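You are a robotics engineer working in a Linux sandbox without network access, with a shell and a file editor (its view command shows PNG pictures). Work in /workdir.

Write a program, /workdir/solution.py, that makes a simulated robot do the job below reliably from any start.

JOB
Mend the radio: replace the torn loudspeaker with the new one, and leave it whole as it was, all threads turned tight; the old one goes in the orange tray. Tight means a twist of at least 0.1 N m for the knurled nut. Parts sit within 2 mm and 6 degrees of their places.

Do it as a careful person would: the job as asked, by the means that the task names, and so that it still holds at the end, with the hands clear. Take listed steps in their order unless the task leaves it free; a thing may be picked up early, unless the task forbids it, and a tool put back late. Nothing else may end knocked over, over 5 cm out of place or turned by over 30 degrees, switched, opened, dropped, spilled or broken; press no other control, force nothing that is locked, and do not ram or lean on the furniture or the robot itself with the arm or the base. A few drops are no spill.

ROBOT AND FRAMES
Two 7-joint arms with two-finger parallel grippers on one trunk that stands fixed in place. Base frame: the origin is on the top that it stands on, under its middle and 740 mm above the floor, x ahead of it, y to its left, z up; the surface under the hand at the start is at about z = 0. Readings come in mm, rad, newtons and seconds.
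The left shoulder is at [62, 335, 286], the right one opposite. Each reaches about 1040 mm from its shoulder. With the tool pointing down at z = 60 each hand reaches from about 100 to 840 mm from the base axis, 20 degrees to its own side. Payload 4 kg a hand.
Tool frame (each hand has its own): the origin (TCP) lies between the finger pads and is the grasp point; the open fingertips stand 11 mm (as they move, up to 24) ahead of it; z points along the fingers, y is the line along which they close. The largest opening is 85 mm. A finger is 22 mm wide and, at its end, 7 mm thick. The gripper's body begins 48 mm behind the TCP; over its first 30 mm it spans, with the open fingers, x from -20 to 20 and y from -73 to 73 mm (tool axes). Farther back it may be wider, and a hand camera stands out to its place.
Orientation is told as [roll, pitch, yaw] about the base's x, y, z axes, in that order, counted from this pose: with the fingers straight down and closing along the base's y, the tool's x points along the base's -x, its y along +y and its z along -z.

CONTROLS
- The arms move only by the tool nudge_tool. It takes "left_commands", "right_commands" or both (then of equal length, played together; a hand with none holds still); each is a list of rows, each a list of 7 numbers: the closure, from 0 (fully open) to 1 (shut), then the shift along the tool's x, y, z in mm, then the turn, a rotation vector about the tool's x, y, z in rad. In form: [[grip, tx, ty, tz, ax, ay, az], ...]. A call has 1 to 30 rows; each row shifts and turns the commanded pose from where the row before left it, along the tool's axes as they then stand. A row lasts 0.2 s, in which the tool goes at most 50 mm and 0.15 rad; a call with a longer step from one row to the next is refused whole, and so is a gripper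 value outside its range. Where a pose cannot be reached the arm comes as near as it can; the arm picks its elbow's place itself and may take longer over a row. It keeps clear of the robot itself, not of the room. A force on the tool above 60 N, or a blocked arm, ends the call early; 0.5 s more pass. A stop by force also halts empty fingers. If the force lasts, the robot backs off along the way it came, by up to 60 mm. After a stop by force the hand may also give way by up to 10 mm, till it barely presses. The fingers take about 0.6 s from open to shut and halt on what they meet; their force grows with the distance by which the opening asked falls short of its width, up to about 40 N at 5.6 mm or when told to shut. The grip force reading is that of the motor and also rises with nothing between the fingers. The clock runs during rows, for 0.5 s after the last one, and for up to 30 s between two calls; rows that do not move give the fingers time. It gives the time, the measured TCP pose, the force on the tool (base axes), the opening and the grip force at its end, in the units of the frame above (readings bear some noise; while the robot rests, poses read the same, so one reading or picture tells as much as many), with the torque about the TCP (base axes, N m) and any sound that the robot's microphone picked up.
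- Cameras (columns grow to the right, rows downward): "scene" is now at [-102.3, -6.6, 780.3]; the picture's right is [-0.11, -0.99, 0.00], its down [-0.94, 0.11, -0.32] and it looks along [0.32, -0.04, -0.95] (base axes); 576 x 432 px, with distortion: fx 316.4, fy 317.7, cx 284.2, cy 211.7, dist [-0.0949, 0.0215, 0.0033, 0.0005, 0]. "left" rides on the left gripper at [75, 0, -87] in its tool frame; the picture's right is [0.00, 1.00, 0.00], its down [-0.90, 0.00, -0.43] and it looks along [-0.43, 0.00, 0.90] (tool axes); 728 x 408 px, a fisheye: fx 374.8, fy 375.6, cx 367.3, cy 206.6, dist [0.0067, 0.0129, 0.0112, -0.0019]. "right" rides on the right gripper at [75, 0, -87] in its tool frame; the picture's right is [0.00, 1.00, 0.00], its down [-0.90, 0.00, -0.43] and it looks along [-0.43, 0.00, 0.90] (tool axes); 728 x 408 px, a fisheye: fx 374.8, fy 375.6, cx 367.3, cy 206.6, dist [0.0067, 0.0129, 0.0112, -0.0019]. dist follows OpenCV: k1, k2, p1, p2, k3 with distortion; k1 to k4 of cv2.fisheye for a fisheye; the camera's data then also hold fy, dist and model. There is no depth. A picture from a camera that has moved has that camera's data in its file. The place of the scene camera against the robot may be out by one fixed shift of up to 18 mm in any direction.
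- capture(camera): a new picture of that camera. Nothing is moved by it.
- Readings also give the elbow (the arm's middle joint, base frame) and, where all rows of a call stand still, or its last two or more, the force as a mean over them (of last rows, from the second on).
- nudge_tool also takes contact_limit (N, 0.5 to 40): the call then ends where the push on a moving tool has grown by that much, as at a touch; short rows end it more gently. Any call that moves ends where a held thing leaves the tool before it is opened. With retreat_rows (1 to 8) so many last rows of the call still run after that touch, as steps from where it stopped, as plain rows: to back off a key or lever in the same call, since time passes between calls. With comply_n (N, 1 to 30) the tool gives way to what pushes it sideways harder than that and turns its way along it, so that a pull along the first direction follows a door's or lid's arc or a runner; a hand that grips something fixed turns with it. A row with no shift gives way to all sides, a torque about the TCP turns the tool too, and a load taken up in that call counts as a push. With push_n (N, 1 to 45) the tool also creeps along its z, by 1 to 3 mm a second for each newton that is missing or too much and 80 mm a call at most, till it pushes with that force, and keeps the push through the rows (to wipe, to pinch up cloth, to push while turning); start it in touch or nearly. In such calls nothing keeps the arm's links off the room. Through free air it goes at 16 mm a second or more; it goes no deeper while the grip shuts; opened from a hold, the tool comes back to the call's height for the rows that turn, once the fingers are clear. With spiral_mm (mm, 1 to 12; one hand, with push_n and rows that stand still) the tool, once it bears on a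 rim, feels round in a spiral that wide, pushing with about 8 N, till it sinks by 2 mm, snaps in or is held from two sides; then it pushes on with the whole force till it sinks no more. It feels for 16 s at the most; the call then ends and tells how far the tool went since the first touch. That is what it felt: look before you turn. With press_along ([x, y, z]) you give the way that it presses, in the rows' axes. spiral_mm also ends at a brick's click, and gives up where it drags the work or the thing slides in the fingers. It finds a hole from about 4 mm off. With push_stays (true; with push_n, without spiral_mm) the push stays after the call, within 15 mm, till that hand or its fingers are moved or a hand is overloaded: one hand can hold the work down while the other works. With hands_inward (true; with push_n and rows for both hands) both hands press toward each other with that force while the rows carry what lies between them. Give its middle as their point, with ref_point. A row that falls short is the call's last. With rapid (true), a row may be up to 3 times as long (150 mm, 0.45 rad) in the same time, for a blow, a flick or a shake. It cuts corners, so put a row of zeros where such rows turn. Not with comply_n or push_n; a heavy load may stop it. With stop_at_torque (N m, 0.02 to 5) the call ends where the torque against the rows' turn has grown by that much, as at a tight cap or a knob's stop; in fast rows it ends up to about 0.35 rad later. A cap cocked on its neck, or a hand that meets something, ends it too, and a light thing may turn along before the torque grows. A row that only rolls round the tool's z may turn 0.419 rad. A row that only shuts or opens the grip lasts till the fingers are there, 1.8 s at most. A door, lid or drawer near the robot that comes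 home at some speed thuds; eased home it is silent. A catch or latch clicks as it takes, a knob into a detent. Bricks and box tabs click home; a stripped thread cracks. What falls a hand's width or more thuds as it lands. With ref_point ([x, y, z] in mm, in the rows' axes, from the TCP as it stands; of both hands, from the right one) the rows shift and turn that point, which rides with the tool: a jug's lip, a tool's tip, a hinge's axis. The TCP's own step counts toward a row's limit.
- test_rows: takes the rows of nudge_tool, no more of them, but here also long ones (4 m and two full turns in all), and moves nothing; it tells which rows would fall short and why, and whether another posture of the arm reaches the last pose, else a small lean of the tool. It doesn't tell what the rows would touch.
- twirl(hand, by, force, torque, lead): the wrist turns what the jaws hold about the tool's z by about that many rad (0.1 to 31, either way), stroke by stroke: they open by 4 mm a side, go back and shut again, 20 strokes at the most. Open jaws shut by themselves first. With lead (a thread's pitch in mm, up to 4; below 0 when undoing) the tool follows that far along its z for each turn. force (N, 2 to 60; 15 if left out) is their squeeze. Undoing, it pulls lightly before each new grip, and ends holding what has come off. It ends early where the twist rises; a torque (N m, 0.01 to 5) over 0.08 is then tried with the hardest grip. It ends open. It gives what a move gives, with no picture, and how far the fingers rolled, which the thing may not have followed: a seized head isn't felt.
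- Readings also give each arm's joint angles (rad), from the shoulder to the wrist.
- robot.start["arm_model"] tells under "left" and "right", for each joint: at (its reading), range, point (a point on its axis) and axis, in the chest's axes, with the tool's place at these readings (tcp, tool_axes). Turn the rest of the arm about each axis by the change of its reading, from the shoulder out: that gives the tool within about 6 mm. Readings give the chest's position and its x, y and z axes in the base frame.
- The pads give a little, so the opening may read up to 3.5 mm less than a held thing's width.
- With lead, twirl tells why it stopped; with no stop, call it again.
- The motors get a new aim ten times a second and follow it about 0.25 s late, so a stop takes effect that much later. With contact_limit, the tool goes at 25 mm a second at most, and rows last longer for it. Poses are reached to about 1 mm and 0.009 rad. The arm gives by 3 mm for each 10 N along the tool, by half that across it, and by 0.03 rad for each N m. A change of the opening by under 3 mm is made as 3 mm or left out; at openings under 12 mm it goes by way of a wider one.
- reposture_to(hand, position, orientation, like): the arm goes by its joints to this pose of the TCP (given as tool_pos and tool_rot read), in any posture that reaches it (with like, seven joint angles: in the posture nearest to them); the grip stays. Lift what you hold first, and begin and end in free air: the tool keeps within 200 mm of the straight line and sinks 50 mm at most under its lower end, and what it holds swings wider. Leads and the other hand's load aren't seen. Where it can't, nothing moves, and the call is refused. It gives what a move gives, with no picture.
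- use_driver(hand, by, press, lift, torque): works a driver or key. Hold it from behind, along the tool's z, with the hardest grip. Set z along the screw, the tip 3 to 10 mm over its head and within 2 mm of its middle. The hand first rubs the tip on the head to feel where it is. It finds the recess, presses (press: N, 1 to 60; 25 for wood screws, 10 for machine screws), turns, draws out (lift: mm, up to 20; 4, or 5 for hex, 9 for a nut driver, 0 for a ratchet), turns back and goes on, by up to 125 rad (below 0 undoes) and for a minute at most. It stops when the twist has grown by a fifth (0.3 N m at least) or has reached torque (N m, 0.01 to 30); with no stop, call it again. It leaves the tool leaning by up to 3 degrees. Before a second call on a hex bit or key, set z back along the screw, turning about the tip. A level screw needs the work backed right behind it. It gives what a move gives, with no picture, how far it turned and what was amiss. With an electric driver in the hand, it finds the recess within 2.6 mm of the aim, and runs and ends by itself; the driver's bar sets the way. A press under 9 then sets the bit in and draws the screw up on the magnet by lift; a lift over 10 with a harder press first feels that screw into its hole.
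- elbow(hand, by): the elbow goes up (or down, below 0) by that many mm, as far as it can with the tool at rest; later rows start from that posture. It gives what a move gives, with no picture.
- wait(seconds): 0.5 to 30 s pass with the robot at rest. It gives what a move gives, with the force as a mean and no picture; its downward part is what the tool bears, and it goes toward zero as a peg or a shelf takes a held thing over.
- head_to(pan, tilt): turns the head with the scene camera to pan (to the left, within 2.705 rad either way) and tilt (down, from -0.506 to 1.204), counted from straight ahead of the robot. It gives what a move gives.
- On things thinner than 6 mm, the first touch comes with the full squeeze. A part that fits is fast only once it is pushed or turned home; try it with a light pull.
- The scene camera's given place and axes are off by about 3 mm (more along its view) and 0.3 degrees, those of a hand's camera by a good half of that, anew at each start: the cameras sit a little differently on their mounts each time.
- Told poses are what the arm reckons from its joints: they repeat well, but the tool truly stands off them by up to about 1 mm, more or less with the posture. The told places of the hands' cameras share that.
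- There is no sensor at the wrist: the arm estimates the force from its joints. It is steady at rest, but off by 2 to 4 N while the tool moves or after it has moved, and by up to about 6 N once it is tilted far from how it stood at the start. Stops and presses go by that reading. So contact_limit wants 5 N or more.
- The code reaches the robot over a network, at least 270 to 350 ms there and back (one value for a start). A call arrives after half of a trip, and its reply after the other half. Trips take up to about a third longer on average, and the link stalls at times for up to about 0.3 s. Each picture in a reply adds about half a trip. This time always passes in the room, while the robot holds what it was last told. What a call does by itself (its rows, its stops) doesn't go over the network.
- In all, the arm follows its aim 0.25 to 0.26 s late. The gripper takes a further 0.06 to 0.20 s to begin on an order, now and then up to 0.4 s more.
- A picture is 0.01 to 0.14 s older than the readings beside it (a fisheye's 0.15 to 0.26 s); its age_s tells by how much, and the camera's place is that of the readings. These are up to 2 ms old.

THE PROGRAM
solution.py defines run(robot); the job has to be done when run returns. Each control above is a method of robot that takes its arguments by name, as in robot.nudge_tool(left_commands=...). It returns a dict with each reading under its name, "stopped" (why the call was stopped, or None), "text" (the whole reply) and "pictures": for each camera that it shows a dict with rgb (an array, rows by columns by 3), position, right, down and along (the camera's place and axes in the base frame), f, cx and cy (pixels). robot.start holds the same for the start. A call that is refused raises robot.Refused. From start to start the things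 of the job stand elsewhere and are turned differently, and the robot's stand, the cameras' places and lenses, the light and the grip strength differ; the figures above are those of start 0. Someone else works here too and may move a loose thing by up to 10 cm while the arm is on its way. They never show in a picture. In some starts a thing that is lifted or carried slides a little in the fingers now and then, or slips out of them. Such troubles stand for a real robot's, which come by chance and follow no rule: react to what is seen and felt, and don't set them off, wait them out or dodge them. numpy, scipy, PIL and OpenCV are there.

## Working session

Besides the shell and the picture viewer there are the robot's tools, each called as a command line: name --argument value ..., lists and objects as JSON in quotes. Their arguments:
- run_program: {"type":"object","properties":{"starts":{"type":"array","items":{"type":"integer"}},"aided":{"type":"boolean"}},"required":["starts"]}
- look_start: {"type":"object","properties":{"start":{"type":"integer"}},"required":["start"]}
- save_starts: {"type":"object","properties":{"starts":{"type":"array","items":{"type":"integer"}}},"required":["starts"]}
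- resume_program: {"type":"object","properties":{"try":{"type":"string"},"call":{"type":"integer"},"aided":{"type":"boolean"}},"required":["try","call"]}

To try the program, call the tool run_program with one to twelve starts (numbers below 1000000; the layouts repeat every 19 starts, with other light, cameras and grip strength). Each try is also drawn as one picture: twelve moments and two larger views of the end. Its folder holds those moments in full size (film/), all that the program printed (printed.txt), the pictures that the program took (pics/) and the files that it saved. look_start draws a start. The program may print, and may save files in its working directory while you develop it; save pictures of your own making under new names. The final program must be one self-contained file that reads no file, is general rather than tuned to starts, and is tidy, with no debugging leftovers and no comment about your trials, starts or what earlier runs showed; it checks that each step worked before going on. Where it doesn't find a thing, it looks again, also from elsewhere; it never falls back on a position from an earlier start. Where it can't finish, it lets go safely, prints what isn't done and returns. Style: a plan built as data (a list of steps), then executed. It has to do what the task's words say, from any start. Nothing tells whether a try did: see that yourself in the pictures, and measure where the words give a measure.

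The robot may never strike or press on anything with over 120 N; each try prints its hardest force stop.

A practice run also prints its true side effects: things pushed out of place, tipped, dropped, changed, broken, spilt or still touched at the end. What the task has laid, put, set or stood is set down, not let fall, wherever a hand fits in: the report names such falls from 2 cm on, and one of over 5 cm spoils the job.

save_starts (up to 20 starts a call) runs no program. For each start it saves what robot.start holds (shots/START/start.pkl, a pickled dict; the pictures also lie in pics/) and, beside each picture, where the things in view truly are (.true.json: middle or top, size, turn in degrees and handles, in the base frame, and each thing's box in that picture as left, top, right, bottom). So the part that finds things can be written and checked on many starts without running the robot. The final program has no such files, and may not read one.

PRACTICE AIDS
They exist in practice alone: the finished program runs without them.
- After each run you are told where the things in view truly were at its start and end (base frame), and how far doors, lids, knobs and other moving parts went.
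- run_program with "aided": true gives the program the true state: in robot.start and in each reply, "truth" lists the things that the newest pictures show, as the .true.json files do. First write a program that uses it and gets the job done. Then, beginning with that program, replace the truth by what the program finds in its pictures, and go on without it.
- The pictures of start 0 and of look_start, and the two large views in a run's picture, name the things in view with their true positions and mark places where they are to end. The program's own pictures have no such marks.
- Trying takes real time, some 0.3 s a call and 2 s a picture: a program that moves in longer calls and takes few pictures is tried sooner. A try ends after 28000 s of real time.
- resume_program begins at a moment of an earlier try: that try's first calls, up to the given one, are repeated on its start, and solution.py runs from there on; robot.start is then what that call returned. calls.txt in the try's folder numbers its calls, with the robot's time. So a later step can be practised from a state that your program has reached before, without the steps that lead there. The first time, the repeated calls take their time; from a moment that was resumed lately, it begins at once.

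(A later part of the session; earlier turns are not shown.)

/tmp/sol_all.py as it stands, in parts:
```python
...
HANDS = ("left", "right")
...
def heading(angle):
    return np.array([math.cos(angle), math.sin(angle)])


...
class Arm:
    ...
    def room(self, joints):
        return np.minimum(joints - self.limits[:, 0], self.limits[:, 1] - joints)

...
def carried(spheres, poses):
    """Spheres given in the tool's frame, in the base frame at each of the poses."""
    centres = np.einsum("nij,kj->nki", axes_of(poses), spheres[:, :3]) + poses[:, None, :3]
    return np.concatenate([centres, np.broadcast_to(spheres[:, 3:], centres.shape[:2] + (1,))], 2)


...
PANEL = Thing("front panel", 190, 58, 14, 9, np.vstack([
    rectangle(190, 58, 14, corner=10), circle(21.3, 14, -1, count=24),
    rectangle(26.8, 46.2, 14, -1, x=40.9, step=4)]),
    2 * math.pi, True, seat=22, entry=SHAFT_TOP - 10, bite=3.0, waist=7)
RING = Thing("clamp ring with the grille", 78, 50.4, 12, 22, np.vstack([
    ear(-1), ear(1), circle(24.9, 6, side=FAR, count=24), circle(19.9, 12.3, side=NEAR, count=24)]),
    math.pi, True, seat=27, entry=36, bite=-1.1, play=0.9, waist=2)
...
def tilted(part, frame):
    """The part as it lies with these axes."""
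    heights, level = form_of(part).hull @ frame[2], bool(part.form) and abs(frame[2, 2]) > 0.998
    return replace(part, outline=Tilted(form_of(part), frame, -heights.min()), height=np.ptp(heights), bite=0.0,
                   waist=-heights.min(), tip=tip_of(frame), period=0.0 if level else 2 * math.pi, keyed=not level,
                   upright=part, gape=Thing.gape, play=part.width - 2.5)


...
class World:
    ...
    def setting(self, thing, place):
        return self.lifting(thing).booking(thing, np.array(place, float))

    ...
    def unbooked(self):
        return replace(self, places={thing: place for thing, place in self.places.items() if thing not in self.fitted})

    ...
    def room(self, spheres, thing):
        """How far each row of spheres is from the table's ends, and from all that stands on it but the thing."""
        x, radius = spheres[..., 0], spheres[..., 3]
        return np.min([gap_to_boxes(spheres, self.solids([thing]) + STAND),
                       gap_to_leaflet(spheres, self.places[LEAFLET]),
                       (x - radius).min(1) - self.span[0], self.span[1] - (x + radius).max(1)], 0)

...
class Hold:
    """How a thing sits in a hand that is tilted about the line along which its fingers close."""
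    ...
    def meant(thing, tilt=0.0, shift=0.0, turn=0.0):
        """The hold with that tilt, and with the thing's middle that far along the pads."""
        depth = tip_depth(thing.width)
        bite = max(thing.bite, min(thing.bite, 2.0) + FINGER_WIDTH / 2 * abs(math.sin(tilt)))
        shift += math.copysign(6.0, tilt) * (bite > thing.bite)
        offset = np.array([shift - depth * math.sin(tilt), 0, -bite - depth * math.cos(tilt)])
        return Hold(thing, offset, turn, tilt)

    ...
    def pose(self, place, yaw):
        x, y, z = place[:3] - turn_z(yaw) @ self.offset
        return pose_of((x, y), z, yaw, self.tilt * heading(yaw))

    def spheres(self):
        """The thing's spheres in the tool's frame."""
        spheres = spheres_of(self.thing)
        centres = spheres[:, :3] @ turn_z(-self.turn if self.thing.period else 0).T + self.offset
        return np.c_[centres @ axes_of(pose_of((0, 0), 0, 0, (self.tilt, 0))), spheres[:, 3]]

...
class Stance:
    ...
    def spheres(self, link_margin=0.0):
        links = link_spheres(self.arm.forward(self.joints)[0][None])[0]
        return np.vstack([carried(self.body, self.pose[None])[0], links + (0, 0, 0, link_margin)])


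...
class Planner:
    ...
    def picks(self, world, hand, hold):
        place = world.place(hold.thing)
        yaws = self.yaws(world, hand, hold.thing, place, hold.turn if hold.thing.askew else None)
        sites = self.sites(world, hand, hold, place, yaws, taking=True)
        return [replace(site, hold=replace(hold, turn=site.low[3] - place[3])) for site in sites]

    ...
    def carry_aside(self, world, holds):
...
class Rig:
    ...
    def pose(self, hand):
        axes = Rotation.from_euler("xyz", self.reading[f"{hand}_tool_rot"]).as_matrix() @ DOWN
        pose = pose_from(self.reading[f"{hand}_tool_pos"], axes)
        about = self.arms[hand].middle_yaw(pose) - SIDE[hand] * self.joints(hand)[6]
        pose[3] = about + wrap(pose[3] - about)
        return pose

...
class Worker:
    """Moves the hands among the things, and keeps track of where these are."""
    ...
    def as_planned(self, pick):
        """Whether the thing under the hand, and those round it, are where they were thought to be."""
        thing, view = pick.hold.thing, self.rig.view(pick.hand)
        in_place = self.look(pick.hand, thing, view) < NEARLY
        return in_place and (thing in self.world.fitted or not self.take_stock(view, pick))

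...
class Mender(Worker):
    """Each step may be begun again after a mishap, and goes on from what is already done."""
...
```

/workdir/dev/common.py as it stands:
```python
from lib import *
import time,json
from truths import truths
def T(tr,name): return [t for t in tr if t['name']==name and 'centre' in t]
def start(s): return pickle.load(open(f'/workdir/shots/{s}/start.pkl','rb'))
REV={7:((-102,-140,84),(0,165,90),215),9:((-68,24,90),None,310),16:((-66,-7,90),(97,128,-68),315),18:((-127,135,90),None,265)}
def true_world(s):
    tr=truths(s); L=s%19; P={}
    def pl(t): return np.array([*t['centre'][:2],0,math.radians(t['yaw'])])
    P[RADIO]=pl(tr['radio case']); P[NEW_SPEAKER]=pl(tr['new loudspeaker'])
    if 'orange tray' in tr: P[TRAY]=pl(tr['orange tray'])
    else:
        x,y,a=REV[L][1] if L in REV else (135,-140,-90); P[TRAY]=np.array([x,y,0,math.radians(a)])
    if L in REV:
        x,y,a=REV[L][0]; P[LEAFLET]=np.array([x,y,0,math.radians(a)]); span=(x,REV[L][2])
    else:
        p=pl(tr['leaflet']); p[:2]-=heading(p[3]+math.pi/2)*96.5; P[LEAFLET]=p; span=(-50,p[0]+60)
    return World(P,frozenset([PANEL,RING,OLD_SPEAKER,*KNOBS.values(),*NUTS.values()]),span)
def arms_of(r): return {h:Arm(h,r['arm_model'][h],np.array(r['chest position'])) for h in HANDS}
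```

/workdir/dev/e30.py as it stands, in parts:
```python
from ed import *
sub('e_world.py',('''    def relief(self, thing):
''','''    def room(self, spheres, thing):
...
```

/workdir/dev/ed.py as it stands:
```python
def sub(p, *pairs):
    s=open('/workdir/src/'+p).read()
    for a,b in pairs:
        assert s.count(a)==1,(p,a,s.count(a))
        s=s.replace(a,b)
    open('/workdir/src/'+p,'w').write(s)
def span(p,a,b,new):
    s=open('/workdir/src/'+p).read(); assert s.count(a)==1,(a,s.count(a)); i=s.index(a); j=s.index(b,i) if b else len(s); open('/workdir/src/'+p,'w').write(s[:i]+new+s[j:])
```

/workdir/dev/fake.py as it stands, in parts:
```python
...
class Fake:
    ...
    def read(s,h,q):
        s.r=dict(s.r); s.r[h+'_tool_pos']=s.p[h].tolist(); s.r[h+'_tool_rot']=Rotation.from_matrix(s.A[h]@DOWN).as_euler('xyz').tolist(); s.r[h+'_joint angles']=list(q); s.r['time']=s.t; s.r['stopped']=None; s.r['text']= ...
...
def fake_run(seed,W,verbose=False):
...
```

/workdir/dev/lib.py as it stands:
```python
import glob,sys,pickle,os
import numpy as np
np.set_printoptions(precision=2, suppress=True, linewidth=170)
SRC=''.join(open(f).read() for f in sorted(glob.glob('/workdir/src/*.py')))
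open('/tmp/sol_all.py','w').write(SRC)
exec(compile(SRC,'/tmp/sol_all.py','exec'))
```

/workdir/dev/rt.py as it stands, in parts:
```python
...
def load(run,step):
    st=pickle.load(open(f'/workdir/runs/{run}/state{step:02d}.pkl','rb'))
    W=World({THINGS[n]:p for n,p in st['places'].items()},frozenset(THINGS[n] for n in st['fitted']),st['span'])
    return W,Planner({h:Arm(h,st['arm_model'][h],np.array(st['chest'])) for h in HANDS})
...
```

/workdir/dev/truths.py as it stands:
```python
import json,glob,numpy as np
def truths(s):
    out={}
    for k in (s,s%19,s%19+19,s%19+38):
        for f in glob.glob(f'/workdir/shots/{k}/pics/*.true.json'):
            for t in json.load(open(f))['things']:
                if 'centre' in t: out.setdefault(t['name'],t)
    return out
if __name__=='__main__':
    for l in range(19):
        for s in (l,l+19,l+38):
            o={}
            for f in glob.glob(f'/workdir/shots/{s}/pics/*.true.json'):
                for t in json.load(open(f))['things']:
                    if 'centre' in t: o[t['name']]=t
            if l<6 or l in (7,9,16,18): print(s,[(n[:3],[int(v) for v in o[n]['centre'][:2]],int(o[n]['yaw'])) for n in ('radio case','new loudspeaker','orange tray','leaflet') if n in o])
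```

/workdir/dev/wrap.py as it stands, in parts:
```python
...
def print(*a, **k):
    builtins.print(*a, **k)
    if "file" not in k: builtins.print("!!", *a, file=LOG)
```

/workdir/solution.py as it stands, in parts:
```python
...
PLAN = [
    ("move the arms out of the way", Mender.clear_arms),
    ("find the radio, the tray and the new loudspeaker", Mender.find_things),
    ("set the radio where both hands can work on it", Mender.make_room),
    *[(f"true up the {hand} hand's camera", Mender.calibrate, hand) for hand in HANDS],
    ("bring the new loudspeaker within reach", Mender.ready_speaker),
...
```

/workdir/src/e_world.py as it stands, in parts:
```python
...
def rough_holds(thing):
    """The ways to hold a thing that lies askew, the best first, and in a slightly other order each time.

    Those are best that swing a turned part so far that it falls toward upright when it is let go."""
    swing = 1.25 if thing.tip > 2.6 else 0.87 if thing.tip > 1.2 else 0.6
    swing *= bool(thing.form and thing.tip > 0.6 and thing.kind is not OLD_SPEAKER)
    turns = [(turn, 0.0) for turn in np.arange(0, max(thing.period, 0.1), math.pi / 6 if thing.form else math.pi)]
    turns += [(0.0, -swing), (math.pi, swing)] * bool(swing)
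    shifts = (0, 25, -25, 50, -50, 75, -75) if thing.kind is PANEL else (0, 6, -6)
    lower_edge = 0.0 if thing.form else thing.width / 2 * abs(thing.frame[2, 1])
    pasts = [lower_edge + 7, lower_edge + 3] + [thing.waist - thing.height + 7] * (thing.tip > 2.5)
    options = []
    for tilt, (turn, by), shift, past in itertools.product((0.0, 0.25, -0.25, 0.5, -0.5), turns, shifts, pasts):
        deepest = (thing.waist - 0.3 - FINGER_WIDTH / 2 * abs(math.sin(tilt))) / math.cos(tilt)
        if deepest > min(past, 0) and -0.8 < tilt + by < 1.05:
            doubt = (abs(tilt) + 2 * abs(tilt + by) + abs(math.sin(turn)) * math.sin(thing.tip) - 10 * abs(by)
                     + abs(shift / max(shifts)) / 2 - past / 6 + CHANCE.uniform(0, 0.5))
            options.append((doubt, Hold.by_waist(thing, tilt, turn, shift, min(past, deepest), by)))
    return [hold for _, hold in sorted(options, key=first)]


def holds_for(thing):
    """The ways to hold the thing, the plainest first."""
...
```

```bash
cd /workdir/dev && cat > fm.py <<'EOF'
"""whole fake job with one loose thing moved, or one part dropped"""
from common import *
import fake,lib
seed=int(sys.argv[1]); rng=np.random.default_rng(seed); G=fake.Mender.as_planned.__globals__
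_ap=Worker.as_planned; S={}
def ap(m,pick):
    t=pick.hold.thing
    if t not in m.world.fitted and not t.askew:
        S['n']-=1
        if S['n']==0:
            hold=Hold.meant(t)
            for _ in range(500):
                a=rng.uniform(0,7); p=m.world.places[t]+np.r_[rng.uniform(40,100)*heading(a),0,rng.uniform(-.4,.4)*bool(t.period)]
                if m.world.unbooked().room(carried(hold.spheres(),hold.pose(p,p[3])[None]),t)[0]>8 and abs(p[1])<330: break
            S['log']=f'{t.name} {m.world.places[t][:2].round()}->{p[:2].round()}'; m.world=m.world.setting(t,p); return False
    return _ap(m,pick)
Worker.as_planned=ap
t0=time.time()
while time.time()-t0<float(sys.argv[2]):
    s=int(rng.integers(57)); S['n']=int(rng.integers(1,9)); S['log']=''
    try: W=true_world(s)
    except Exception: continue
    try: r=fake.fake_run(s,W)
    except Exception as e: r='CRASH '+repr(e)[:100]
    print(s%19,S['log'],r[:60],flush=True)
EOF
(timeout 270 python3 fm.py 1 220 > /tmp/fa.txt 2>&1 &) ; timeout 270 python3 fm.py 2 220 > /tmp/fb.txt 2>&1; sleep 5; cat /tmp/fa.txt /tmp/fb.txt | uniq -c | cut -c1-170
```

```text
      1 7 volume nut [122.  75.]->[ 85. 129.] ok  sim 945 calls 288 pics 46 cpu 13 {'room': 0.16, 'rep': 2
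      1 14 front panel [145. 135.]->[114. 108.] ok  sim 932 calls 289 pics 46 cpu 10 {'room': 0.11, 'rep': 2
      1 9 volume nut [277. -60.]->[285.  -5.] ok  sim 923 calls 290 pics 46 cpu 12 {'room': 0.08, 'rep': 2
      1 3 clamp ring with the grille [ 221. -210.]->[ 125. -235.] ok  sim 951 calls 296 pics 49 cpu 17 {'room': 0.05, 'rep': 2
      1 5 tuning nut [ 55. 180.]->[ 10. 146.] ok  sim 927 calls 288 pics 46 cpu 10 {'room': 0.18, 'rep': 2
      1 18 tuning knob [233. 135.]->[168. 106.] ok  sim 926 calls 287 pics 46 cpu 15 {'room': 0.08, 'rep': 2
      1 3 new loudspeaker [219. 274.]->[295. 324.] ok  sim 949 calls 295 pics 48 cpu 19 {'room': 0.05, 'rep': 2
      1 9 tuning knob [127.  75.]->[71. 66.] ok  sim 937 calls 297 pics 48 cpu 14 {'room': 0.08, 'rep': 2
      1 9 tuning nut [277.  75.]->[282. 153.] ok  sim 928 calls 292 pics 46 cpu 12 {'room': 0.08, 'rep': 2
      1 17 tuning knob [145. -30.]->[94. -1.] ok  sim 978 calls 302 pics 48 cpu 14 {'room': 0.11, 'rep': 2
      1 4 new loudspeaker [152. 230.]->[114. 244.] ok  sim 933 calls 298 pics 48 cpu 11 {'room': 0.09, 'rep': 2
      1 While trying to put back the clamp ring with the grille: no hand can carry the clamp ring with the grille from where it is.
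      1 12 clamp ring with the grille [ 250. -165.]->[ 278. -239.] ok  sim 983 calls 308 pics 50 cpu 13 {'room': 0.07, 'rep': 2
      1 12 tuning nut [235. 225.]->[194. 193.] ok  sim 960 calls 297 pics 48 cpu 13 {'room': 0.07, 'rep': 2
      1 4 new loudspeaker [152. 230.]->[142. 273.] ok  sim 948 calls 298 pics 48 cpu 10 {'room': 0.09, 'rep': 2
      1 14 volume knob [ 205. -180.]->[ 213. -227.] ok  sim 935 calls 289 pics 46 cpu 11 {'room': 0.11, 'rep': 2
      1 3 front panel [116. 150.]->[ 54. 150.] ok  sim 931 calls 289 pics 46 cpu 18 {'room': 0.05, 'rep': 2
      7 While trying to put back the clamp ring with the grille: no hand can carry the clamp ring with the grille from where it is.
      1 9 clamp ring with the grille [ 142. -135.]->[ 98. -58.] FAIL put back the clamp ring with the grille sim 492 calls 1
      1 0 tuning nut [190. 210.]->[209. 163.] ok  sim 895 calls 271 pics 40 cpu 13 {'room': 0.15, 'rep': 2
      1 12 new loudspeaker [ 25. 195.]->[ -2. 101.] ok  sim 950 calls 297 pics 48 cpu 10 {'room': 0.07, 'rep': 2
      1 2 front panel [115. 150.]->[131. 209.] ok  sim 929 calls 287 pics 46 cpu 11 {'room': 0.18, 'rep': 2
      1 1 tuning knob [115. 105.]->[34. 92.] ok  sim 930 calls 287 pics 46 cpu 13 {'room': 0.11, 'rep': 2
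      1 8 new loudspeaker [135. 177.]->[150. 269.] ok  sim 914 calls 279 pics 42 cpu 10 {'room': 0.06, 'rep': 2
      1 9 volume knob [ 262. -135.]->[ 249. -198.] ok  sim 912 calls 288 pics 46 cpu 13 {'room': 0.08, 'rep': 2
      1 6 volume nut [145.  30.]->[109. -52.] ok  sim 944 calls 296 pics 48 cpu 13 {'room': 0.09, 'rep': 2
      1 5 tuning nut [ 55. 180.]->[  3. 230.] ok  sim 955 calls 296 pics 48 cpu 12 {'room': 0.18, 'rep': 2
      1 14 radio [169. 136.]->[248. 158.] ok  sim 938 calls 290 pics 47 cpu 11 {'room': 0.11, 'rep': 2
      1 15 tuning knob [115. 150.]->[68. 78.] ok  sim 950 calls 295 pics 48 cpu 12 {'room': 0.08, 'rep': 2
      1 1 new loudspeaker [106. 203.]->[124. 251.] ok  sim 949 calls 297 pics 48 cpu 16 {'room': 0.11, 'rep': 2
      1 9 radio [233.  89.]->[184.  30.] ok  sim 924 calls 291 pics 47 cpu 20 {'room': 0.07, 'rep': 2
      1 12 volume knob [145.  75.]->[144. 156.] ok  sim 942 calls 297 pics 48 cpu 11 {'room': 0.07, 'rep': 2
      1 5 radio [193.  72.]->[147. 155.] ok  sim 941 calls 290 pics 47 cpu 11 {'room': 0.2, 'rep': 23
      1 4 radio [160.  61.]->[140.  96.] ok  sim 918 calls 290 pics 47 cpu 10 {'room': 0.09, 'rep': 2
      1 9 radio [233.  88.]->[206. 122.] ok  sim 922 calls 291 pics 47 cpu 14 {'room': 0.1, 'rep': 24
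      7 While trying to put back the clamp ring with the grille: no hand can carry the clamp ring with the grille from where it is.
      1 18 clamp ring with the grille [143. 135.]->[108. 115.] FAIL put back the clamp ring with the grille sim 495 calls 1
```

```bash
cd /workdir/dev && cat > fr.py <<'EOF'
from common import *
import rt
rng=np.random.default_rng(3); runs=sorted(os.path.basename(os.path.dirname(f)) for f in glob.glob('/workdir/runs/02[89]*/state21.pkl'))
res=[]
for k in range(70):
    W,P=rt.load(rng.choice(runs),14); t=RING; hold=Hold.meant(t)
    for _ in range(500):
        a=rng.uniform(0,7); p=W.places[t]+np.r_[rng.uniform(40,100)*heading(a),0,rng.uniform(-.6,.6)]
        if W.room(carried(hold.spheres(),hold.pose(p,p[3])[None]),t)[0]>8 and abs(p[1])<330: break
    W=W.setting(t,p); h=holds_for(t)
    if any(P.picks(W,hand,x) for x in h for hand in HANDS): res.append('p'); continue
    r=tilted(t,np.eye(3)); w=W.setting(r,p); ok=P.carry_aside(w,holds_for(r)); res.append('r' if ok else 'X')
    if not ok: print(p.round(1),end=' ')
print(''.join(res))
EOF
timeout 100 python3 fr.py; python3 - <<'EOF'
from ed import *
sub('e_world.py',('''    turns = [(turn, 0.0) for turn in np.arange(0, max(thing.period, 0.1), math.pi / 6 if thing.form else math.pi)]
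''','''    step = math.pi / (6 if thing.form else 1 if thing.kind is PANEL else 4)
    turns = [(turn, 0.0) for turn in np.arange(0, max(thing.period, 0.1), step)
             if thing.form or abs(math.cos(turn)) > 0.5]
'''),
('''            doubt = (abs(tilt) + 2 * abs(tilt + by) + abs(math.sin(turn)) * math.sin(thing.tip) - 10 * abs(by)
''','''            doubt = (abs(tilt) + 2 * abs(tilt + by) + abs(math.sin(turn)) * lopsided - 10 * abs(by)
'''),
('''    options = []
    for tilt, (turn, by)''','''    lopsided, options = math.sin(thing.tip) if thing.form else 2.0, []
    for tilt, (turn, by)'''))
EOF
timeout 100 python3 fr.py
```

```text
[  66.8 -102.3    0.     0. ] [ 70.8 -83.9   0.   -0.2] [ 167.6 -289.2    0.    -1.1] [ -2.3 255.2   0.   -0. ] [ 224.  -210.2    0.    -1.1] [ 72.1 -83.7   0.    0.1] [  7.5 250.9   0.   -0.2] [ 39.9 -94.1   0.    0.1] [  54.5 -242.7    0.     0. ] pppppprpppXpppppXppppppppppppXpprXXppppppppXpXpppppppppppppXpppppXpppp
[ 167.6 -289.2    0.    -1.1] [ -2.3 255.2   0.   -0. ] [  7.5 250.9   0.   -0.2] [  54.5 -242.7    0.     0. ] pppppprppprppppprppppppppppppXpprXrpppppppprpXppppppppppppprpppppXpppp
```

```bash
cd /workdir && python3 - <<'EOF'
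p='src/a_kin.py'; s=open(p).read()
if not s.startswith('"""'):
    s='''"""Mend the radio: exchange its torn loudspeaker for the new one, and lay the torn one in the orange tray.

The job is the list PLAN at the end of this file. Things are found by fitting their outlines to the edges in
pictures, and each way of an arm is checked against a model of the robot and of what has been found.
"""
'''+s
    open(p,'w').write(s)
EOF
cat src/*.py > solution.py && python3 -m py_compile solution.py && awk 'length>120' solution.py | wc -l && (python3 -m pyflakes solution.py 2>&1 | head); rm -rf bak5; cp -r src bak5; cd dev; (timeout 60 python3 fake.py 7 15 > /tmp/fa.txt 2>&1 &); timeout 60 python3 fake.py 0 16; sleep 2; cat /tmp/fa.txt; diff <(cat ../bak3/*.py) ../solution.py | grep -c '^[<>]'; grep -n "open(\|pickle\|truth" ../solution.py
```

```text
0
python3.13: No module named pyflakes
0 ok  sim 896 calls 270 pics 40 cpu 14 {'room': 0.15, 'rep': 23.0}
16 ok  sim 897 calls 286 pics 46 cpu 15 {'room': 0.1, 'rep': 20.0}
7 ok  sim 941 calls 287 pics 46 cpu 13 {'room': 0.19, 'rep': 22.0}
15 ok  sim 916 calls 284 pics 46 cpu 12 {'room': 0.08, 'rep': 19.0}
106
```

run_program --starts '[110,111,112,113,114,115,116,117,118,121]'

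```text
start 110: the program ran to its end; ended at 1192 s after 368 calls; force stops 0; side effects: none; picture: runs/042_start110/film.png
truly, at the start (base frame, mm): radio case middle [43.0, 162.0, 29.0], turned -84.0 degrees; new loudspeaker middle [195.0, 171.0, 12.0], turned 59.0 degrees; speaker grille middle [43.0, 162.0, 34.0], turned -84.0 degrees; radio front panel middle [43.0, 162.0, 29.0], turned -84.0 degrees; knurled nut middle [35.0, 232.0, 40.0], turned -84.0 degrees; radio knob middle [35.0, 232.0, 56.0], turned -84.0 degrees; knurled nut middle [51.0, 93.0, 40.0], turned -84.0 degrees; radio knob middle [51.0, 93.0, 56.0], turned -84.0 degrees; orange tray top [183.0, 58.0, 4.0], turned -5.0 degrees; leaflet middle [406.0, -8.0, 133.0], turned -89.0 degrees; orange tray middle [183.0, 58.0, 13.0], turned -5.0 degrees
truly, at the end (base frame, mm): radio case middle [45.0, 161.0, 29.0], turned -83.0 degrees; speaker grille middle [46.0, 161.0, 34.0], turned -83.0 degrees; radio front panel middle [45.0, 161.0, 29.0], turned -83.0 degrees; knurled nut middle [36.0, 231.0, 40.0], turned -102.0 degrees; radio knob middle [36.0, 231.0, 56.0], turned -83.0 degrees; knurled nut middle [54.0, 92.0, 40.0], turned -45.0 degrees; radio knob middle [54.0, 92.0, 56.0], turned -83.0 degrees; torn loudspeaker middle [182.0, 58.0, 16.0], turned -96.0 degrees; orange tray top [183.0, 58.0, 4.0], turned -5.0 degrees
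While trying to seat the new loudspeaker: the new loudspeaker has shifted in the fingers.
The radio is mended, and the torn loudspeaker is in the tray.

start 111: the program ran to its end; ended at 1387 s after 429 calls; force stops 0; side effects: none; picture: runs/042_start111/film.png
truly, at the start (base frame, mm): radio case middle [178.0, -55.0, 29.0], turned 64.0 degrees; new loudspeaker middle [28.0, -117.0, 12.0], turned 51.0 degrees; speaker grille middle [178.0, -55.0, 34.0], turned 64.0 degrees; radio front panel middle [178.0, -55.0, 29.0], turned 64.0 degrees; knurled nut middle [148.0, -118.0, 40.0], turned 64.0 degrees; radio knob middle [148.0, -118.0, 56.0], turned 64.0 degrees; knurled nut middle [209.0, 8.0, 40.0], turned 64.0 degrees; radio knob middle [209.0, 8.0, 56.0], turned 64.0 degrees; orange tray top [98.0, 127.0, 4.0], turned -68.0 degrees; orange tray middle [98.0, 127.0, 13.0], turned -68.0 degrees
truly, at the end (base frame, mm): radio case middle [181.0, -57.0, 29.0], turned 64.0 degrees; speaker grille middle [181.0, -57.0, 34.0], turned 64.0 degrees; radio front panel middle [181.0, -57.0, 29.0], turned 64.0 degrees; radio knob middle [150.0, -120.0, 56.0], turned 65.0 degrees; knurled nut middle [211.0, 7.0, 40.0], turned 37.0 degrees; radio knob middle [211.0, 7.0, 56.0], turned 64.0 degrees; torn loudspeaker middle [97.0, 127.0, 16.0], turned 97.0 degrees; orange tray top [98.0, 127.0, 4.0], turned -68.0 degrees
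While trying to put back the clamp ring with the grille: the clamp ring slipped out of the fingers.
While trying to put back the clamp ring with the grille: no hand can carry the clamp ring from where it is.
The radio is mended, and the torn loudspeaker is in the tray.

start 112: the program ran to its end; ended at 1176 s after 369 calls; force stops 0; side effects: none; picture: runs/042_start112/film.png
truly, at the start (base frame, mm): radio case middle [185.0, 80.0, 29.0], turned -29.0 degrees; new loudspeaker middle [109.0, 209.0, 12.0], turned 151.0 degrees; speaker grille middle [185.0, 80.0, 34.0], turned -29.0 degrees; radio front panel middle [185.0, 80.0, 29.0], turned -29.0 degrees; knurled nut middle [124.0, 114.0, 40.0], turned -29.0 degrees; radio knob middle [124.0, 114.0, 56.0], turned -29.0 degrees; knurled nut middle [247.0, 47.0, 40.0], turned -29.0 degrees; radio knob middle [247.0, 47.0, 56.0], turned -29.0 degrees; orange tray top [130.0, -140.0, 4.0], turned -90.0 degrees; leaflet middle [405.0, 27.0, 133.0], turned -89.0 degrees; orange tray middle [130.0, -140.0, 13.0], turned -90.0 degrees
truly, at the end (base frame, mm): radio case middle [182.0, 81.0, 29.0], turned -29.0 degrees; speaker grille middle [182.0, 82.0, 34.0], turned -26.0 degrees; radio front panel middle [182.0, 82.0, 29.0], turned -29.0 degrees; knurled nut middle [121.0, 115.0, 40.0], turned -31.0 degrees; radio knob middle [121.0, 115.0, 56.0], turned -28.0 degrees; knurled nut middle [243.0, 47.0, 40.0], turned -40.0 degrees; radio knob middle [243.0, 47.0, 56.0], turned -29.0 degrees; torn loudspeaker middle [131.0, -141.0, 16.0], turned -90.0 degrees; orange tray top [130.0, -140.0, 4.0], turned -90.0 degrees; leaflet middle [405.0, 27.0, 133.0], turned -89.0 degrees
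The radio is mended, and the torn loudspeaker is in the tray.

start 113: the program ran to its end; ended at 1264 s after 377 calls; force stops 0; side effects: none; picture: runs/042_start113/film.png
truly, at the start (base frame, mm): radio case middle [147.0, 66.0, 29.0], turned 68.0 degrees; new loudspeaker middle [19.0, -107.0, 12.0], turned -81.0 degrees; speaker grille middle [147.0, 66.0, 34.0], turned 68.0 degrees; radio front panel middle [147.0, 66.0, 29.0], turned 68.0 degrees; knurled nut middle [121.0, 2.0, 40.0], turned 68.0 degrees; radio knob middle [121.0, 2.0, 56.0], turned 68.0 degrees; knurled nut middle [174.0, 131.0, 40.0], turned 68.0 degrees; radio knob middle [174.0, 131.0, 56.0], turned 68.0 degrees; orange tray top [1.0, 148.0, 4.0], turned 120.0 degrees
truly, at the end (base frame, mm): radio case middle [149.0, 69.0, 29.0], turned 68.0 degrees; speaker grille middle [149.0, 68.0, 34.0], turned 67.0 degrees; radio front panel middle [149.0, 68.0, 29.0], turned 68.0 degrees; knurled nut middle [122.0, 4.0, 40.0], turned 5.0 degrees; radio knob middle [122.0, 4.0, 56.0], turned 67.0 degrees; knurled nut middle [175.0, 133.0, 40.0], turned -3.0 degrees; radio knob middle [175.0, 133.0, 56.0], turned 67.0 degrees; torn loudspeaker middle [3.0, 149.0, 16.0], turned 91.0 degrees; orange tray top [1.0, 148.0, 4.0], turned 120.0 degrees
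While trying to unscrew the tuning nut: the tuning nut slipped out of the fingers.
The radio is mended, and the torn loudspeaker is in the tray.

start 114: the program ran to its end; ended at 1146 s after 337 calls; force stops 0; side effects: none; picture: runs/042_start114/film.png
truly, at the start (base frame, mm): radio case middle [195.0, -25.0, 29.0], turned -87.0 degrees; new loudspeaker middle [163.0, 142.0, 12.0], turned -171.0 degrees; speaker grille middle [195.0, -25.0, 34.0], turned -87.0 degrees; radio front panel middle [195.0, -25.0, 29.0], turned -87.0 degrees; knurled nut middle [191.0, 45.0, 40.0], turned -87.0 degrees; radio knob middle [191.0, 45.0, 56.0], turned -87.0 degrees; knurled nut middle [198.0, -95.0, 40.0], turned -87.0 degrees; radio knob middle [198.0, -95.0, 56.0], turned -87.0 degrees; orange tray top [80.0, -190.0, 4.0], turned -90.0 degrees; leaflet middle [351.0, 28.0, 133.0], turned -87.0 degrees
truly, at the end (base frame, mm): radio case middle [200.0, -23.0, 29.0], turned -89.0 degrees; speaker grille middle [201.0, -23.0, 34.0], turned -89.0 degrees; radio front panel middle [201.0, -23.0, 29.0], turned -89.0 degrees; knurled nut middle [199.0, 47.0, 40.0], turned -143.0 degrees; radio knob middle [199.0, 47.0, 56.0], turned -87.0 degrees; radio knob middle [202.0, -93.0, 56.0], turned -90.0 degrees; torn loudspeaker middle [81.0, -189.0, 16.0], turned -30.0 degrees; orange tray top [80.0, -190.0, 4.0], turned -90.0 degrees; leaflet middle [351.0, 28.0, 133.0], turned -87.0 degrees
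The radio is mended, and the torn loudspeaker is in the tray.

start 115: the program ran to its end; ended at 1375 s after 427 calls; force stops 0; side effects: none; picture: runs/042_start115/film.png
truly, at the start (base frame, mm): radio case middle [103.0, 25.0, 29.0], turned -85.0 degrees; new loudspeaker middle [106.0, 203.0, 12.0], turned -56.0 degrees; speaker grille middle [103.0, 25.0, 34.0], turned -85.0 degrees; radio front panel middle [103.0, 25.0, 29.0], turned -85.0 degrees; knurled nut middle [97.0, 95.0, 40.0], turned -85.0 degrees; radio knob middle [97.0, 95.0, 56.0], turned -85.0 degrees; knurled nut middle [109.0, -45.0, 40.0], turned -85.0 degrees; radio knob middle [109.0, -45.0, 56.0], turned -85.0 degrees; orange tray top [148.0, -211.0, 4.0], turned 174.0 degrees; leaflet middle [363.0, 12.0, 133.0], turned -80.0 degrees; orange tray middle [148.0, -211.0, 13.0], turned 174.0 degrees
truly, at the end (base frame, mm): radio case middle [124.0, -65.0, 29.0], turned -68.0 degrees; speaker grille middle [123.0, -65.0, 34.0], turned -68.0 degrees; radio front panel middle [124.0, -65.0, 29.0], turned -68.0 degrees; knurled nut middle [97.0, 0.0, 40.0], turned -78.0 degrees; radio knob middle [126.0, 75.0, 8.0], turned -105.0 degrees; knurled nut middle [150.0, -130.0, 46.0], turned 4.0 degrees; radio knob middle [242.0, -149.0, 8.0], turned 75.0 degrees; torn loudspeaker middle [147.0, -212.0, 16.0], turned -66.0 degrees; orange tray top [148.0, -211.0, 4.0], turned 174.0 degrees
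While trying to set the tuning nut on its shaft: the tuning nut slipped out of the fingers.
While trying to set the tuning nut on its shaft: the tuning nut does not go into its seat.
While trying to set the tuning nut on its shaft: the tuning nut slipped out of the fingers.
While trying to set the tuning nut on its shaft: the tuning nut is not to be seen where it was.
While trying to set the tuning nut on its shaft: the tuning nut is not to be seen where it was.
While trying to set the tuning nut on its shaft: the tuning nut is not to be seen where it was.
While trying to set the tuning nut on its shaft: the tuning nut is not to be seen where it was.
Not done: set the tuning nut on its shaft; turn the tuning nut tight; press on the volume knob; press on the tuning knob; put the radio back in its place; take the hands clear.

start 116: the program ran to its end; ended at 1410 s after 411 calls; force stops 0; side effects: none; picture: runs/042_start116/film.png
truly, at the start (base frame, mm): radio case middle [140.0, 35.0, 29.0], turned -118.0 degrees; new loudspeaker middle [6.0, 217.0, 12.0], turned 106.0 degrees; speaker grille middle [140.0, 35.0, 34.0], turned -118.0 degrees; radio front panel middle [140.0, 35.0, 29.0], turned -118.0 degrees; knurled nut middle [172.0, 97.0, 40.0], turned -118.0 degrees; radio knob middle [172.0, 97.0, 56.0], turned -118.0 degrees; knurled nut middle [108.0, -27.0, 40.0], turned -118.0 degrees; radio knob middle [108.0, -27.0, 56.0], turned -118.0 degrees; orange tray top [80.0, -190.0, 4.0], turned -90.0 degrees; leaflet middle [350.0, 33.0, 133.0], turned -94.0 degrees; orange tray middle [80.0, -190.0, 13.0], turned -90.0 degrees
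truly, at the end (base frame, mm): radio case middle [138.0, 36.0, 29.0], turned -118.0 degrees; speaker grille middle [138.0, 36.0, 34.0], turned -117.0 degrees; radio front panel middle [139.0, 36.0, 29.0], turned -118.0 degrees; knurled nut middle [171.0, 98.0, 40.0], turned -142.0 degrees; radio knob middle [171.0, 98.0, 56.0], turned -116.0 degrees; knurled nut middle [105.0, -26.0, 40.0], turned -59.0 degrees; radio knob middle [105.0, -26.0, 56.0], turned -120.0 degrees; torn loudspeaker middle [80.0, -190.0, 16.0], turned -23.0 degrees; orange tray top [80.0, -190.0, 4.0], turned -90.0 degrees; leaflet middle [350.0, 33.0, 133.0], turned -94.0 degrees
While trying to lift out the clamp ring with the grille: the clamp ring slipped out of the fingers.
While trying to lift out the clamp ring with the grille: the fingers missed the clamp ring.
The radio is mended, and the torn loudspeaker is in the tray.

start 117: the program ran to its end; ended at 1157 s after 357 calls; force stops 0; side effects: none; picture: runs/042_start117/film.png
truly, at the start (base frame, mm): radio case middle [157.0, 90.0, 29.0], turned -75.0 degrees; new loudspeaker middle [218.0, 275.0, 12.0], turned -76.0 degrees; speaker grille middle [157.0, 90.0, 34.0], turned -75.0 degrees; radio front panel middle [157.0, 90.0, 29.0], turned -75.0 degrees; knurled nut middle [139.0, 158.0, 40.0], turned -75.0 degrees; radio knob middle [139.0, 158.0, 56.0], turned -75.0 degrees; knurled nut middle [175.0, 23.0, 40.0], turned -75.0 degrees; radio knob middle [175.0, 23.0, 56.0], turned -75.0 degrees; orange tray top [157.0, -94.0, 4.0], turned -85.0 degrees; leaflet middle [371.0, 50.0, 133.0], turned -89.0 degrees; orange tray middle [157.0, -94.0, 13.0], turned -85.0 degrees
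truly, at the end (base frame, mm): radio case middle [230.0, 78.0, 29.0], turned -91.0 degrees; speaker grille middle [230.0, 79.0, 34.0], turned -90.0 degrees; radio front panel middle [230.0, 79.0, 29.0], turned -91.0 degrees; knurled nut middle [231.0, 148.0, 40.0], turned -114.0 degrees; radio knob middle [231.0, 148.0, 56.0], turned -96.0 degrees; knurled nut middle [229.0, 8.0, 40.0], turned -58.0 degrees; radio knob middle [229.0, 8.0, 56.0], turned -91.0 degrees; torn loudspeaker middle [158.0, -99.0, 16.0], turned -85.0 degrees; orange tray top [157.0, -94.0, 4.0], turned -85.0 degrees; leaflet middle [371.0, 50.0, 133.0], turned -89.0 degrees
While trying to put the radio back in its place: no hand can carry the radio from where it is.
While trying to put the radio back in its place: no hand can carry the radio from where it is.
While trying to put the radio back in its place: no hand can carry the radio from where it is.
While trying to put the radio back in its place: no hand can carry the radio from where it is.
While trying to put the radio back in its place: no hand can carry the radio from where it is.
While trying to put the radio back in its place: no hand can carry the radio from where it is.
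While trying to put the radio back in its place: no hand can carry the radio from where it is.
Not done: put the radio back in its place; take the hands clear.

start 118: the program ran to its end; ended at 1235 s after 373 calls; force stops 0; side effects: none; picture: runs/042_start118/film.png
truly, at the start (base frame, mm): radio case middle [160.0, 61.0, 29.0], turned -130.0 degrees; new loudspeaker middle [152.0, 230.0, 12.0], turned 125.0 degrees; speaker grille middle [160.0, 61.0, 34.0], turned -130.0 degrees; radio front panel middle [160.0, 61.0, 29.0], turned -130.0 degrees; knurled nut middle [204.0, 115.0, 40.0], turned -130.0 degrees; radio knob middle [204.0, 115.0, 56.0], turned -130.0 degrees; knurled nut middle [115.0, 7.0, 40.0], turned -130.0 degrees; radio knob middle [115.0, 7.0, 56.0], turned -130.0 degrees; orange tray top [130.0, -190.0, 4.0], turned -90.0 degrees; leaflet middle [393.0, -94.0, 133.0], turned -88.0 degrees; orange tray middle [130.0, -190.0, 13.0], turned -90.0 degrees
truly, at the end (base frame, mm): radio case middle [158.0, 63.0, 29.0], turned -130.0 degrees; speaker grille middle [159.0, 63.0, 34.0], turned -130.0 degrees; radio front panel middle [158.0, 63.0, 29.0], turned -130.0 degrees; knurled nut middle [203.0, 116.0, 40.0], turned -178.0 degrees; radio knob middle [203.0, 116.0, 56.0], turned -129.0 degrees; knurled nut middle [113.0, 9.0, 40.0], turned -118.0 degrees; radio knob middle [113.0, 9.0, 56.0], turned -129.0 degrees; torn loudspeaker middle [132.0, -192.0, 16.0], turned -60.0 degrees; orange tray top [130.0, -190.0, 4.0], turned -90.0 degrees; leaflet middle [393.0, -94.0, 133.0], turned -88.0 degrees
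The radio is mended, and the torn loudspeaker is in the tray.

start 121: the program ran to its end; ended at 1279 s after 405 calls; force stops 0; side effects: none; picture: runs/042_start121/film.png
truly, at the start (base frame, mm): radio case middle [107.0, -19.0, 29.0], turned 81.0 degrees; new loudspeaker middle [-2.0, -156.0, 12.0], turned 120.0 degrees; speaker grille middle [107.0, -19.0, 34.0], turned 81.0 degrees; radio front panel middle [107.0, -19.0, 29.0], turned 81.0 degrees; knurled nut middle [96.0, -88.0, 40.0], turned 81.0 degrees; radio knob middle [96.0, -88.0, 56.0], turned 81.0 degrees; knurled nut middle [119.0, 50.0, 40.0], turned 81.0 degrees; radio knob middle [119.0, 50.0, 56.0], turned 81.0 degrees; orange tray top [0.0, 166.0, 4.0], turned 81.0 degrees
truly, at the end (base frame, mm): radio case middle [109.0, -19.0, 29.0], turned 81.0 degrees; speaker grille middle [108.0, -18.0, 34.0], turned 81.0 degrees; radio front panel middle [109.0, -19.0, 29.0], turned 81.0 degrees; knurled nut middle [98.0, -88.0, 40.0], turned 63.0 degrees; radio knob middle [98.0, -88.0, 56.0], turned 81.0 degrees; knurled nut middle [120.0, 50.0, 40.0], turned 16.0 degrees; radio knob middle [120.0, 50.0, 56.0], turned 81.0 degrees; torn loudspeaker middle [1.0, 167.0, 16.0], turned 96.0 degrees; orange tray top [0.0, 166.0, 4.0], turned 81.0 degrees
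While trying to put back the front panel: the front panel does not go into its seat.
The radio is mended, and the torn loudspeaker is in the tray.
```

```bash
cd /workdir/runs; ls 042_start115/pics | grep png | sed -n '38,200p' | tr '\n' ' '; echo; tail -150 042_start115/calls.txt | sed 's/ s nudge_tool//; s/ s reposture_to/R/; s/ s capture/C/' | tr '\n' ';'; echo; ls 042_start117/pics | grep png | sed -n '1,200p' | tr '\n' ' '; tail -20 042_start117/calls.txt | tr '\n' ';'
```

```text
265_left.png 270_left.png 273_left.png 281_left.png 320_right.png 328_right.png 330_right.png 332_right.png 334_right.png 336_right.png 338_right.png 340_right.png 346_right.png 352_right.png 357_right.png 367_right.png 369_right.png 371_right.png 374_right.png 376_right.png 378_right.png 382_left.png 384_left.png 386_left.png 388_left.png 392_right.png 394_right.png 396_right.png 399_right.png 401_right.png 403_right.png 407_left.png 409_left.png 411_left.png 413_left.png 417_right.png 419_right.png 421_right.png 424_right.png 426_right.png 428_right.png 432_left.png 434_left.png 436_left.png 438_left.png 442_right.png 444_right.png 446_right.png 449_right.png 451_right.png 453_right.png 457_left.png 459_left.png 461_left.png 463_left.png 467_right.png 469_right.png 471_right.png 474_right.png 476_right.png 478_right.png 
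278 933.0;279 936.6R;280 941.2;281 941.6C;282 945.0;283 945.3C;284 949.5;285 949.8C;286 974.5;287 974.8C;288 978.2;289 978.5C;290 981.9;291 982.2C;292 986.0;293 986.3C;294 992.4;295 993.6;296 996.4;297 999.5;298 999.8C;299 1001.1;300 1002.9;301 1004.5;302 1005.5;303 1006.6;304 1006.9C;305 1008.2;306 1010.4;307 1011.4;308 1012.5;309 1012.8C;310 1014.1;311 1015.9;312 1019.0;313 1020.7;314 1021.9;315 1024.2;316 1026.2;317 1031.1R;318 1034.5;319 1034.8C;320 1038.2;321 1038.5C;322 1042.0;323 1042.2C;324 1065.2;325 1065.5C;326 1068.8;327 1069.1C;328 1072.5;329 1072.8C;330 1074.4;331 1080.6R;332 1084.8;333 1085.1C;334 1086.8;335 1087.1C;336 1090.2;337 1090.5C;338 1095.4;339 1095.7C;340 1098.5;341 1102.4R;342 1106.0;343 1106.3C;344 1109.7;345 1110.0C;346 1113.4;347 1113.7C;348 1139.7;349 1140.0C;350 1143.5;351 1143.8C;352 1147.2;353 1147.5C;354 1149.0;355 1155.1R;356 1159.3;357 1159.7C;358 1161.4;359 1161.7C;360 1164.9;361 1165.2C;362 1170.1;363 1170.4C;364 1174.1;365 1178.0R;366 1181.6;367 1181.9C;368 1185.3;369 1185.6C;370 1189.7;371 1190.0C;372 1214.9;373 1215.2C;374 1218.6;375 1218.9C;376 1222.3;377 1222.6C;378 1224.1;379 1230.2R;380 1235.0;381 1235.3C;382 1237.6;383 1237.9C;384 1241.0;385 1241.3C;386 1246.2;387 1246.5C;388 1249.4;389 1253.3R;390 1256.9;391 1257.2C;392 1260.7;393 1261.0C;394 1265.2;395 1265.5C;396 1289.1;397 1289.4C;398 1292.8;399 1293.1C;400 1296.5;401 1296.8C;402 1298.3;403 1304.4R;404 1308.4;405 1308.7C;406 1310.2;407 1310.5C;408 1313.6;409 1314.0C;410 1318.9;411 1319.2C;412 1322.0;413 1325.9R;414 1329.5;415 1329.8C;416 1333.2;417 1333.5C;418 1336.9;419 1337.2C;420 1359.3;421 1359.6C;422 1363.0;423 1363.3C;424 1367.1;425 1367.4C;426 1369.0;427 1375.3R;
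000_left.png 000_right.png 000_scene.png 011_scene.png 014_right.png 016_right.png 019_right.png 029_right.png 035_left.png 037_left.png 040_left.png 045_right.png 048_right.png 050_right.png 056_left.png 070_left.png 079_right.png 093_right.png 101_left.png 132_left.png 140_right.png 170_right.png 175_right.png 177_right.png 183_right.png 191_left.png 193_left.png 198_left.png 203_left.png 210_left.png 217_right.png 223_right.png 233_left.png 240_left.png 249_right.png 251_right.png 257_right.png 264_right.png 269_right.png 279_left.png 281_left.png 325_left.png 330_left.png 340_right.png 379_right.png 384_right.png 395_left.png 401_left.png 338 1107.2 s nudge_tool;339 1109.0 s nudge_tool;340 1110.1 s nudge_tool;341 1113.5 s nudge_tool;342 1119.4 s reposture_to;343 1125.2 s nudge_tool;344 1125.5 s capture;345 1129.2 s nudge_tool;346 1130.7 s nudge_tool;347 1134.3 s nudge_tool;348 1136.3 s nudge_tool;349 1136.7 s capture;350 1138.0 s nudge_tool;351 1139.8 s nudge_tool;352 1142.9 s nudge_tool;353 1145.0 s nudge_tool;354 1146.6 s nudge_tool;355 1147.7 s nudge_tool;356 1150.1 s nudge_tool;357 1156.3 s reposture_to;
```

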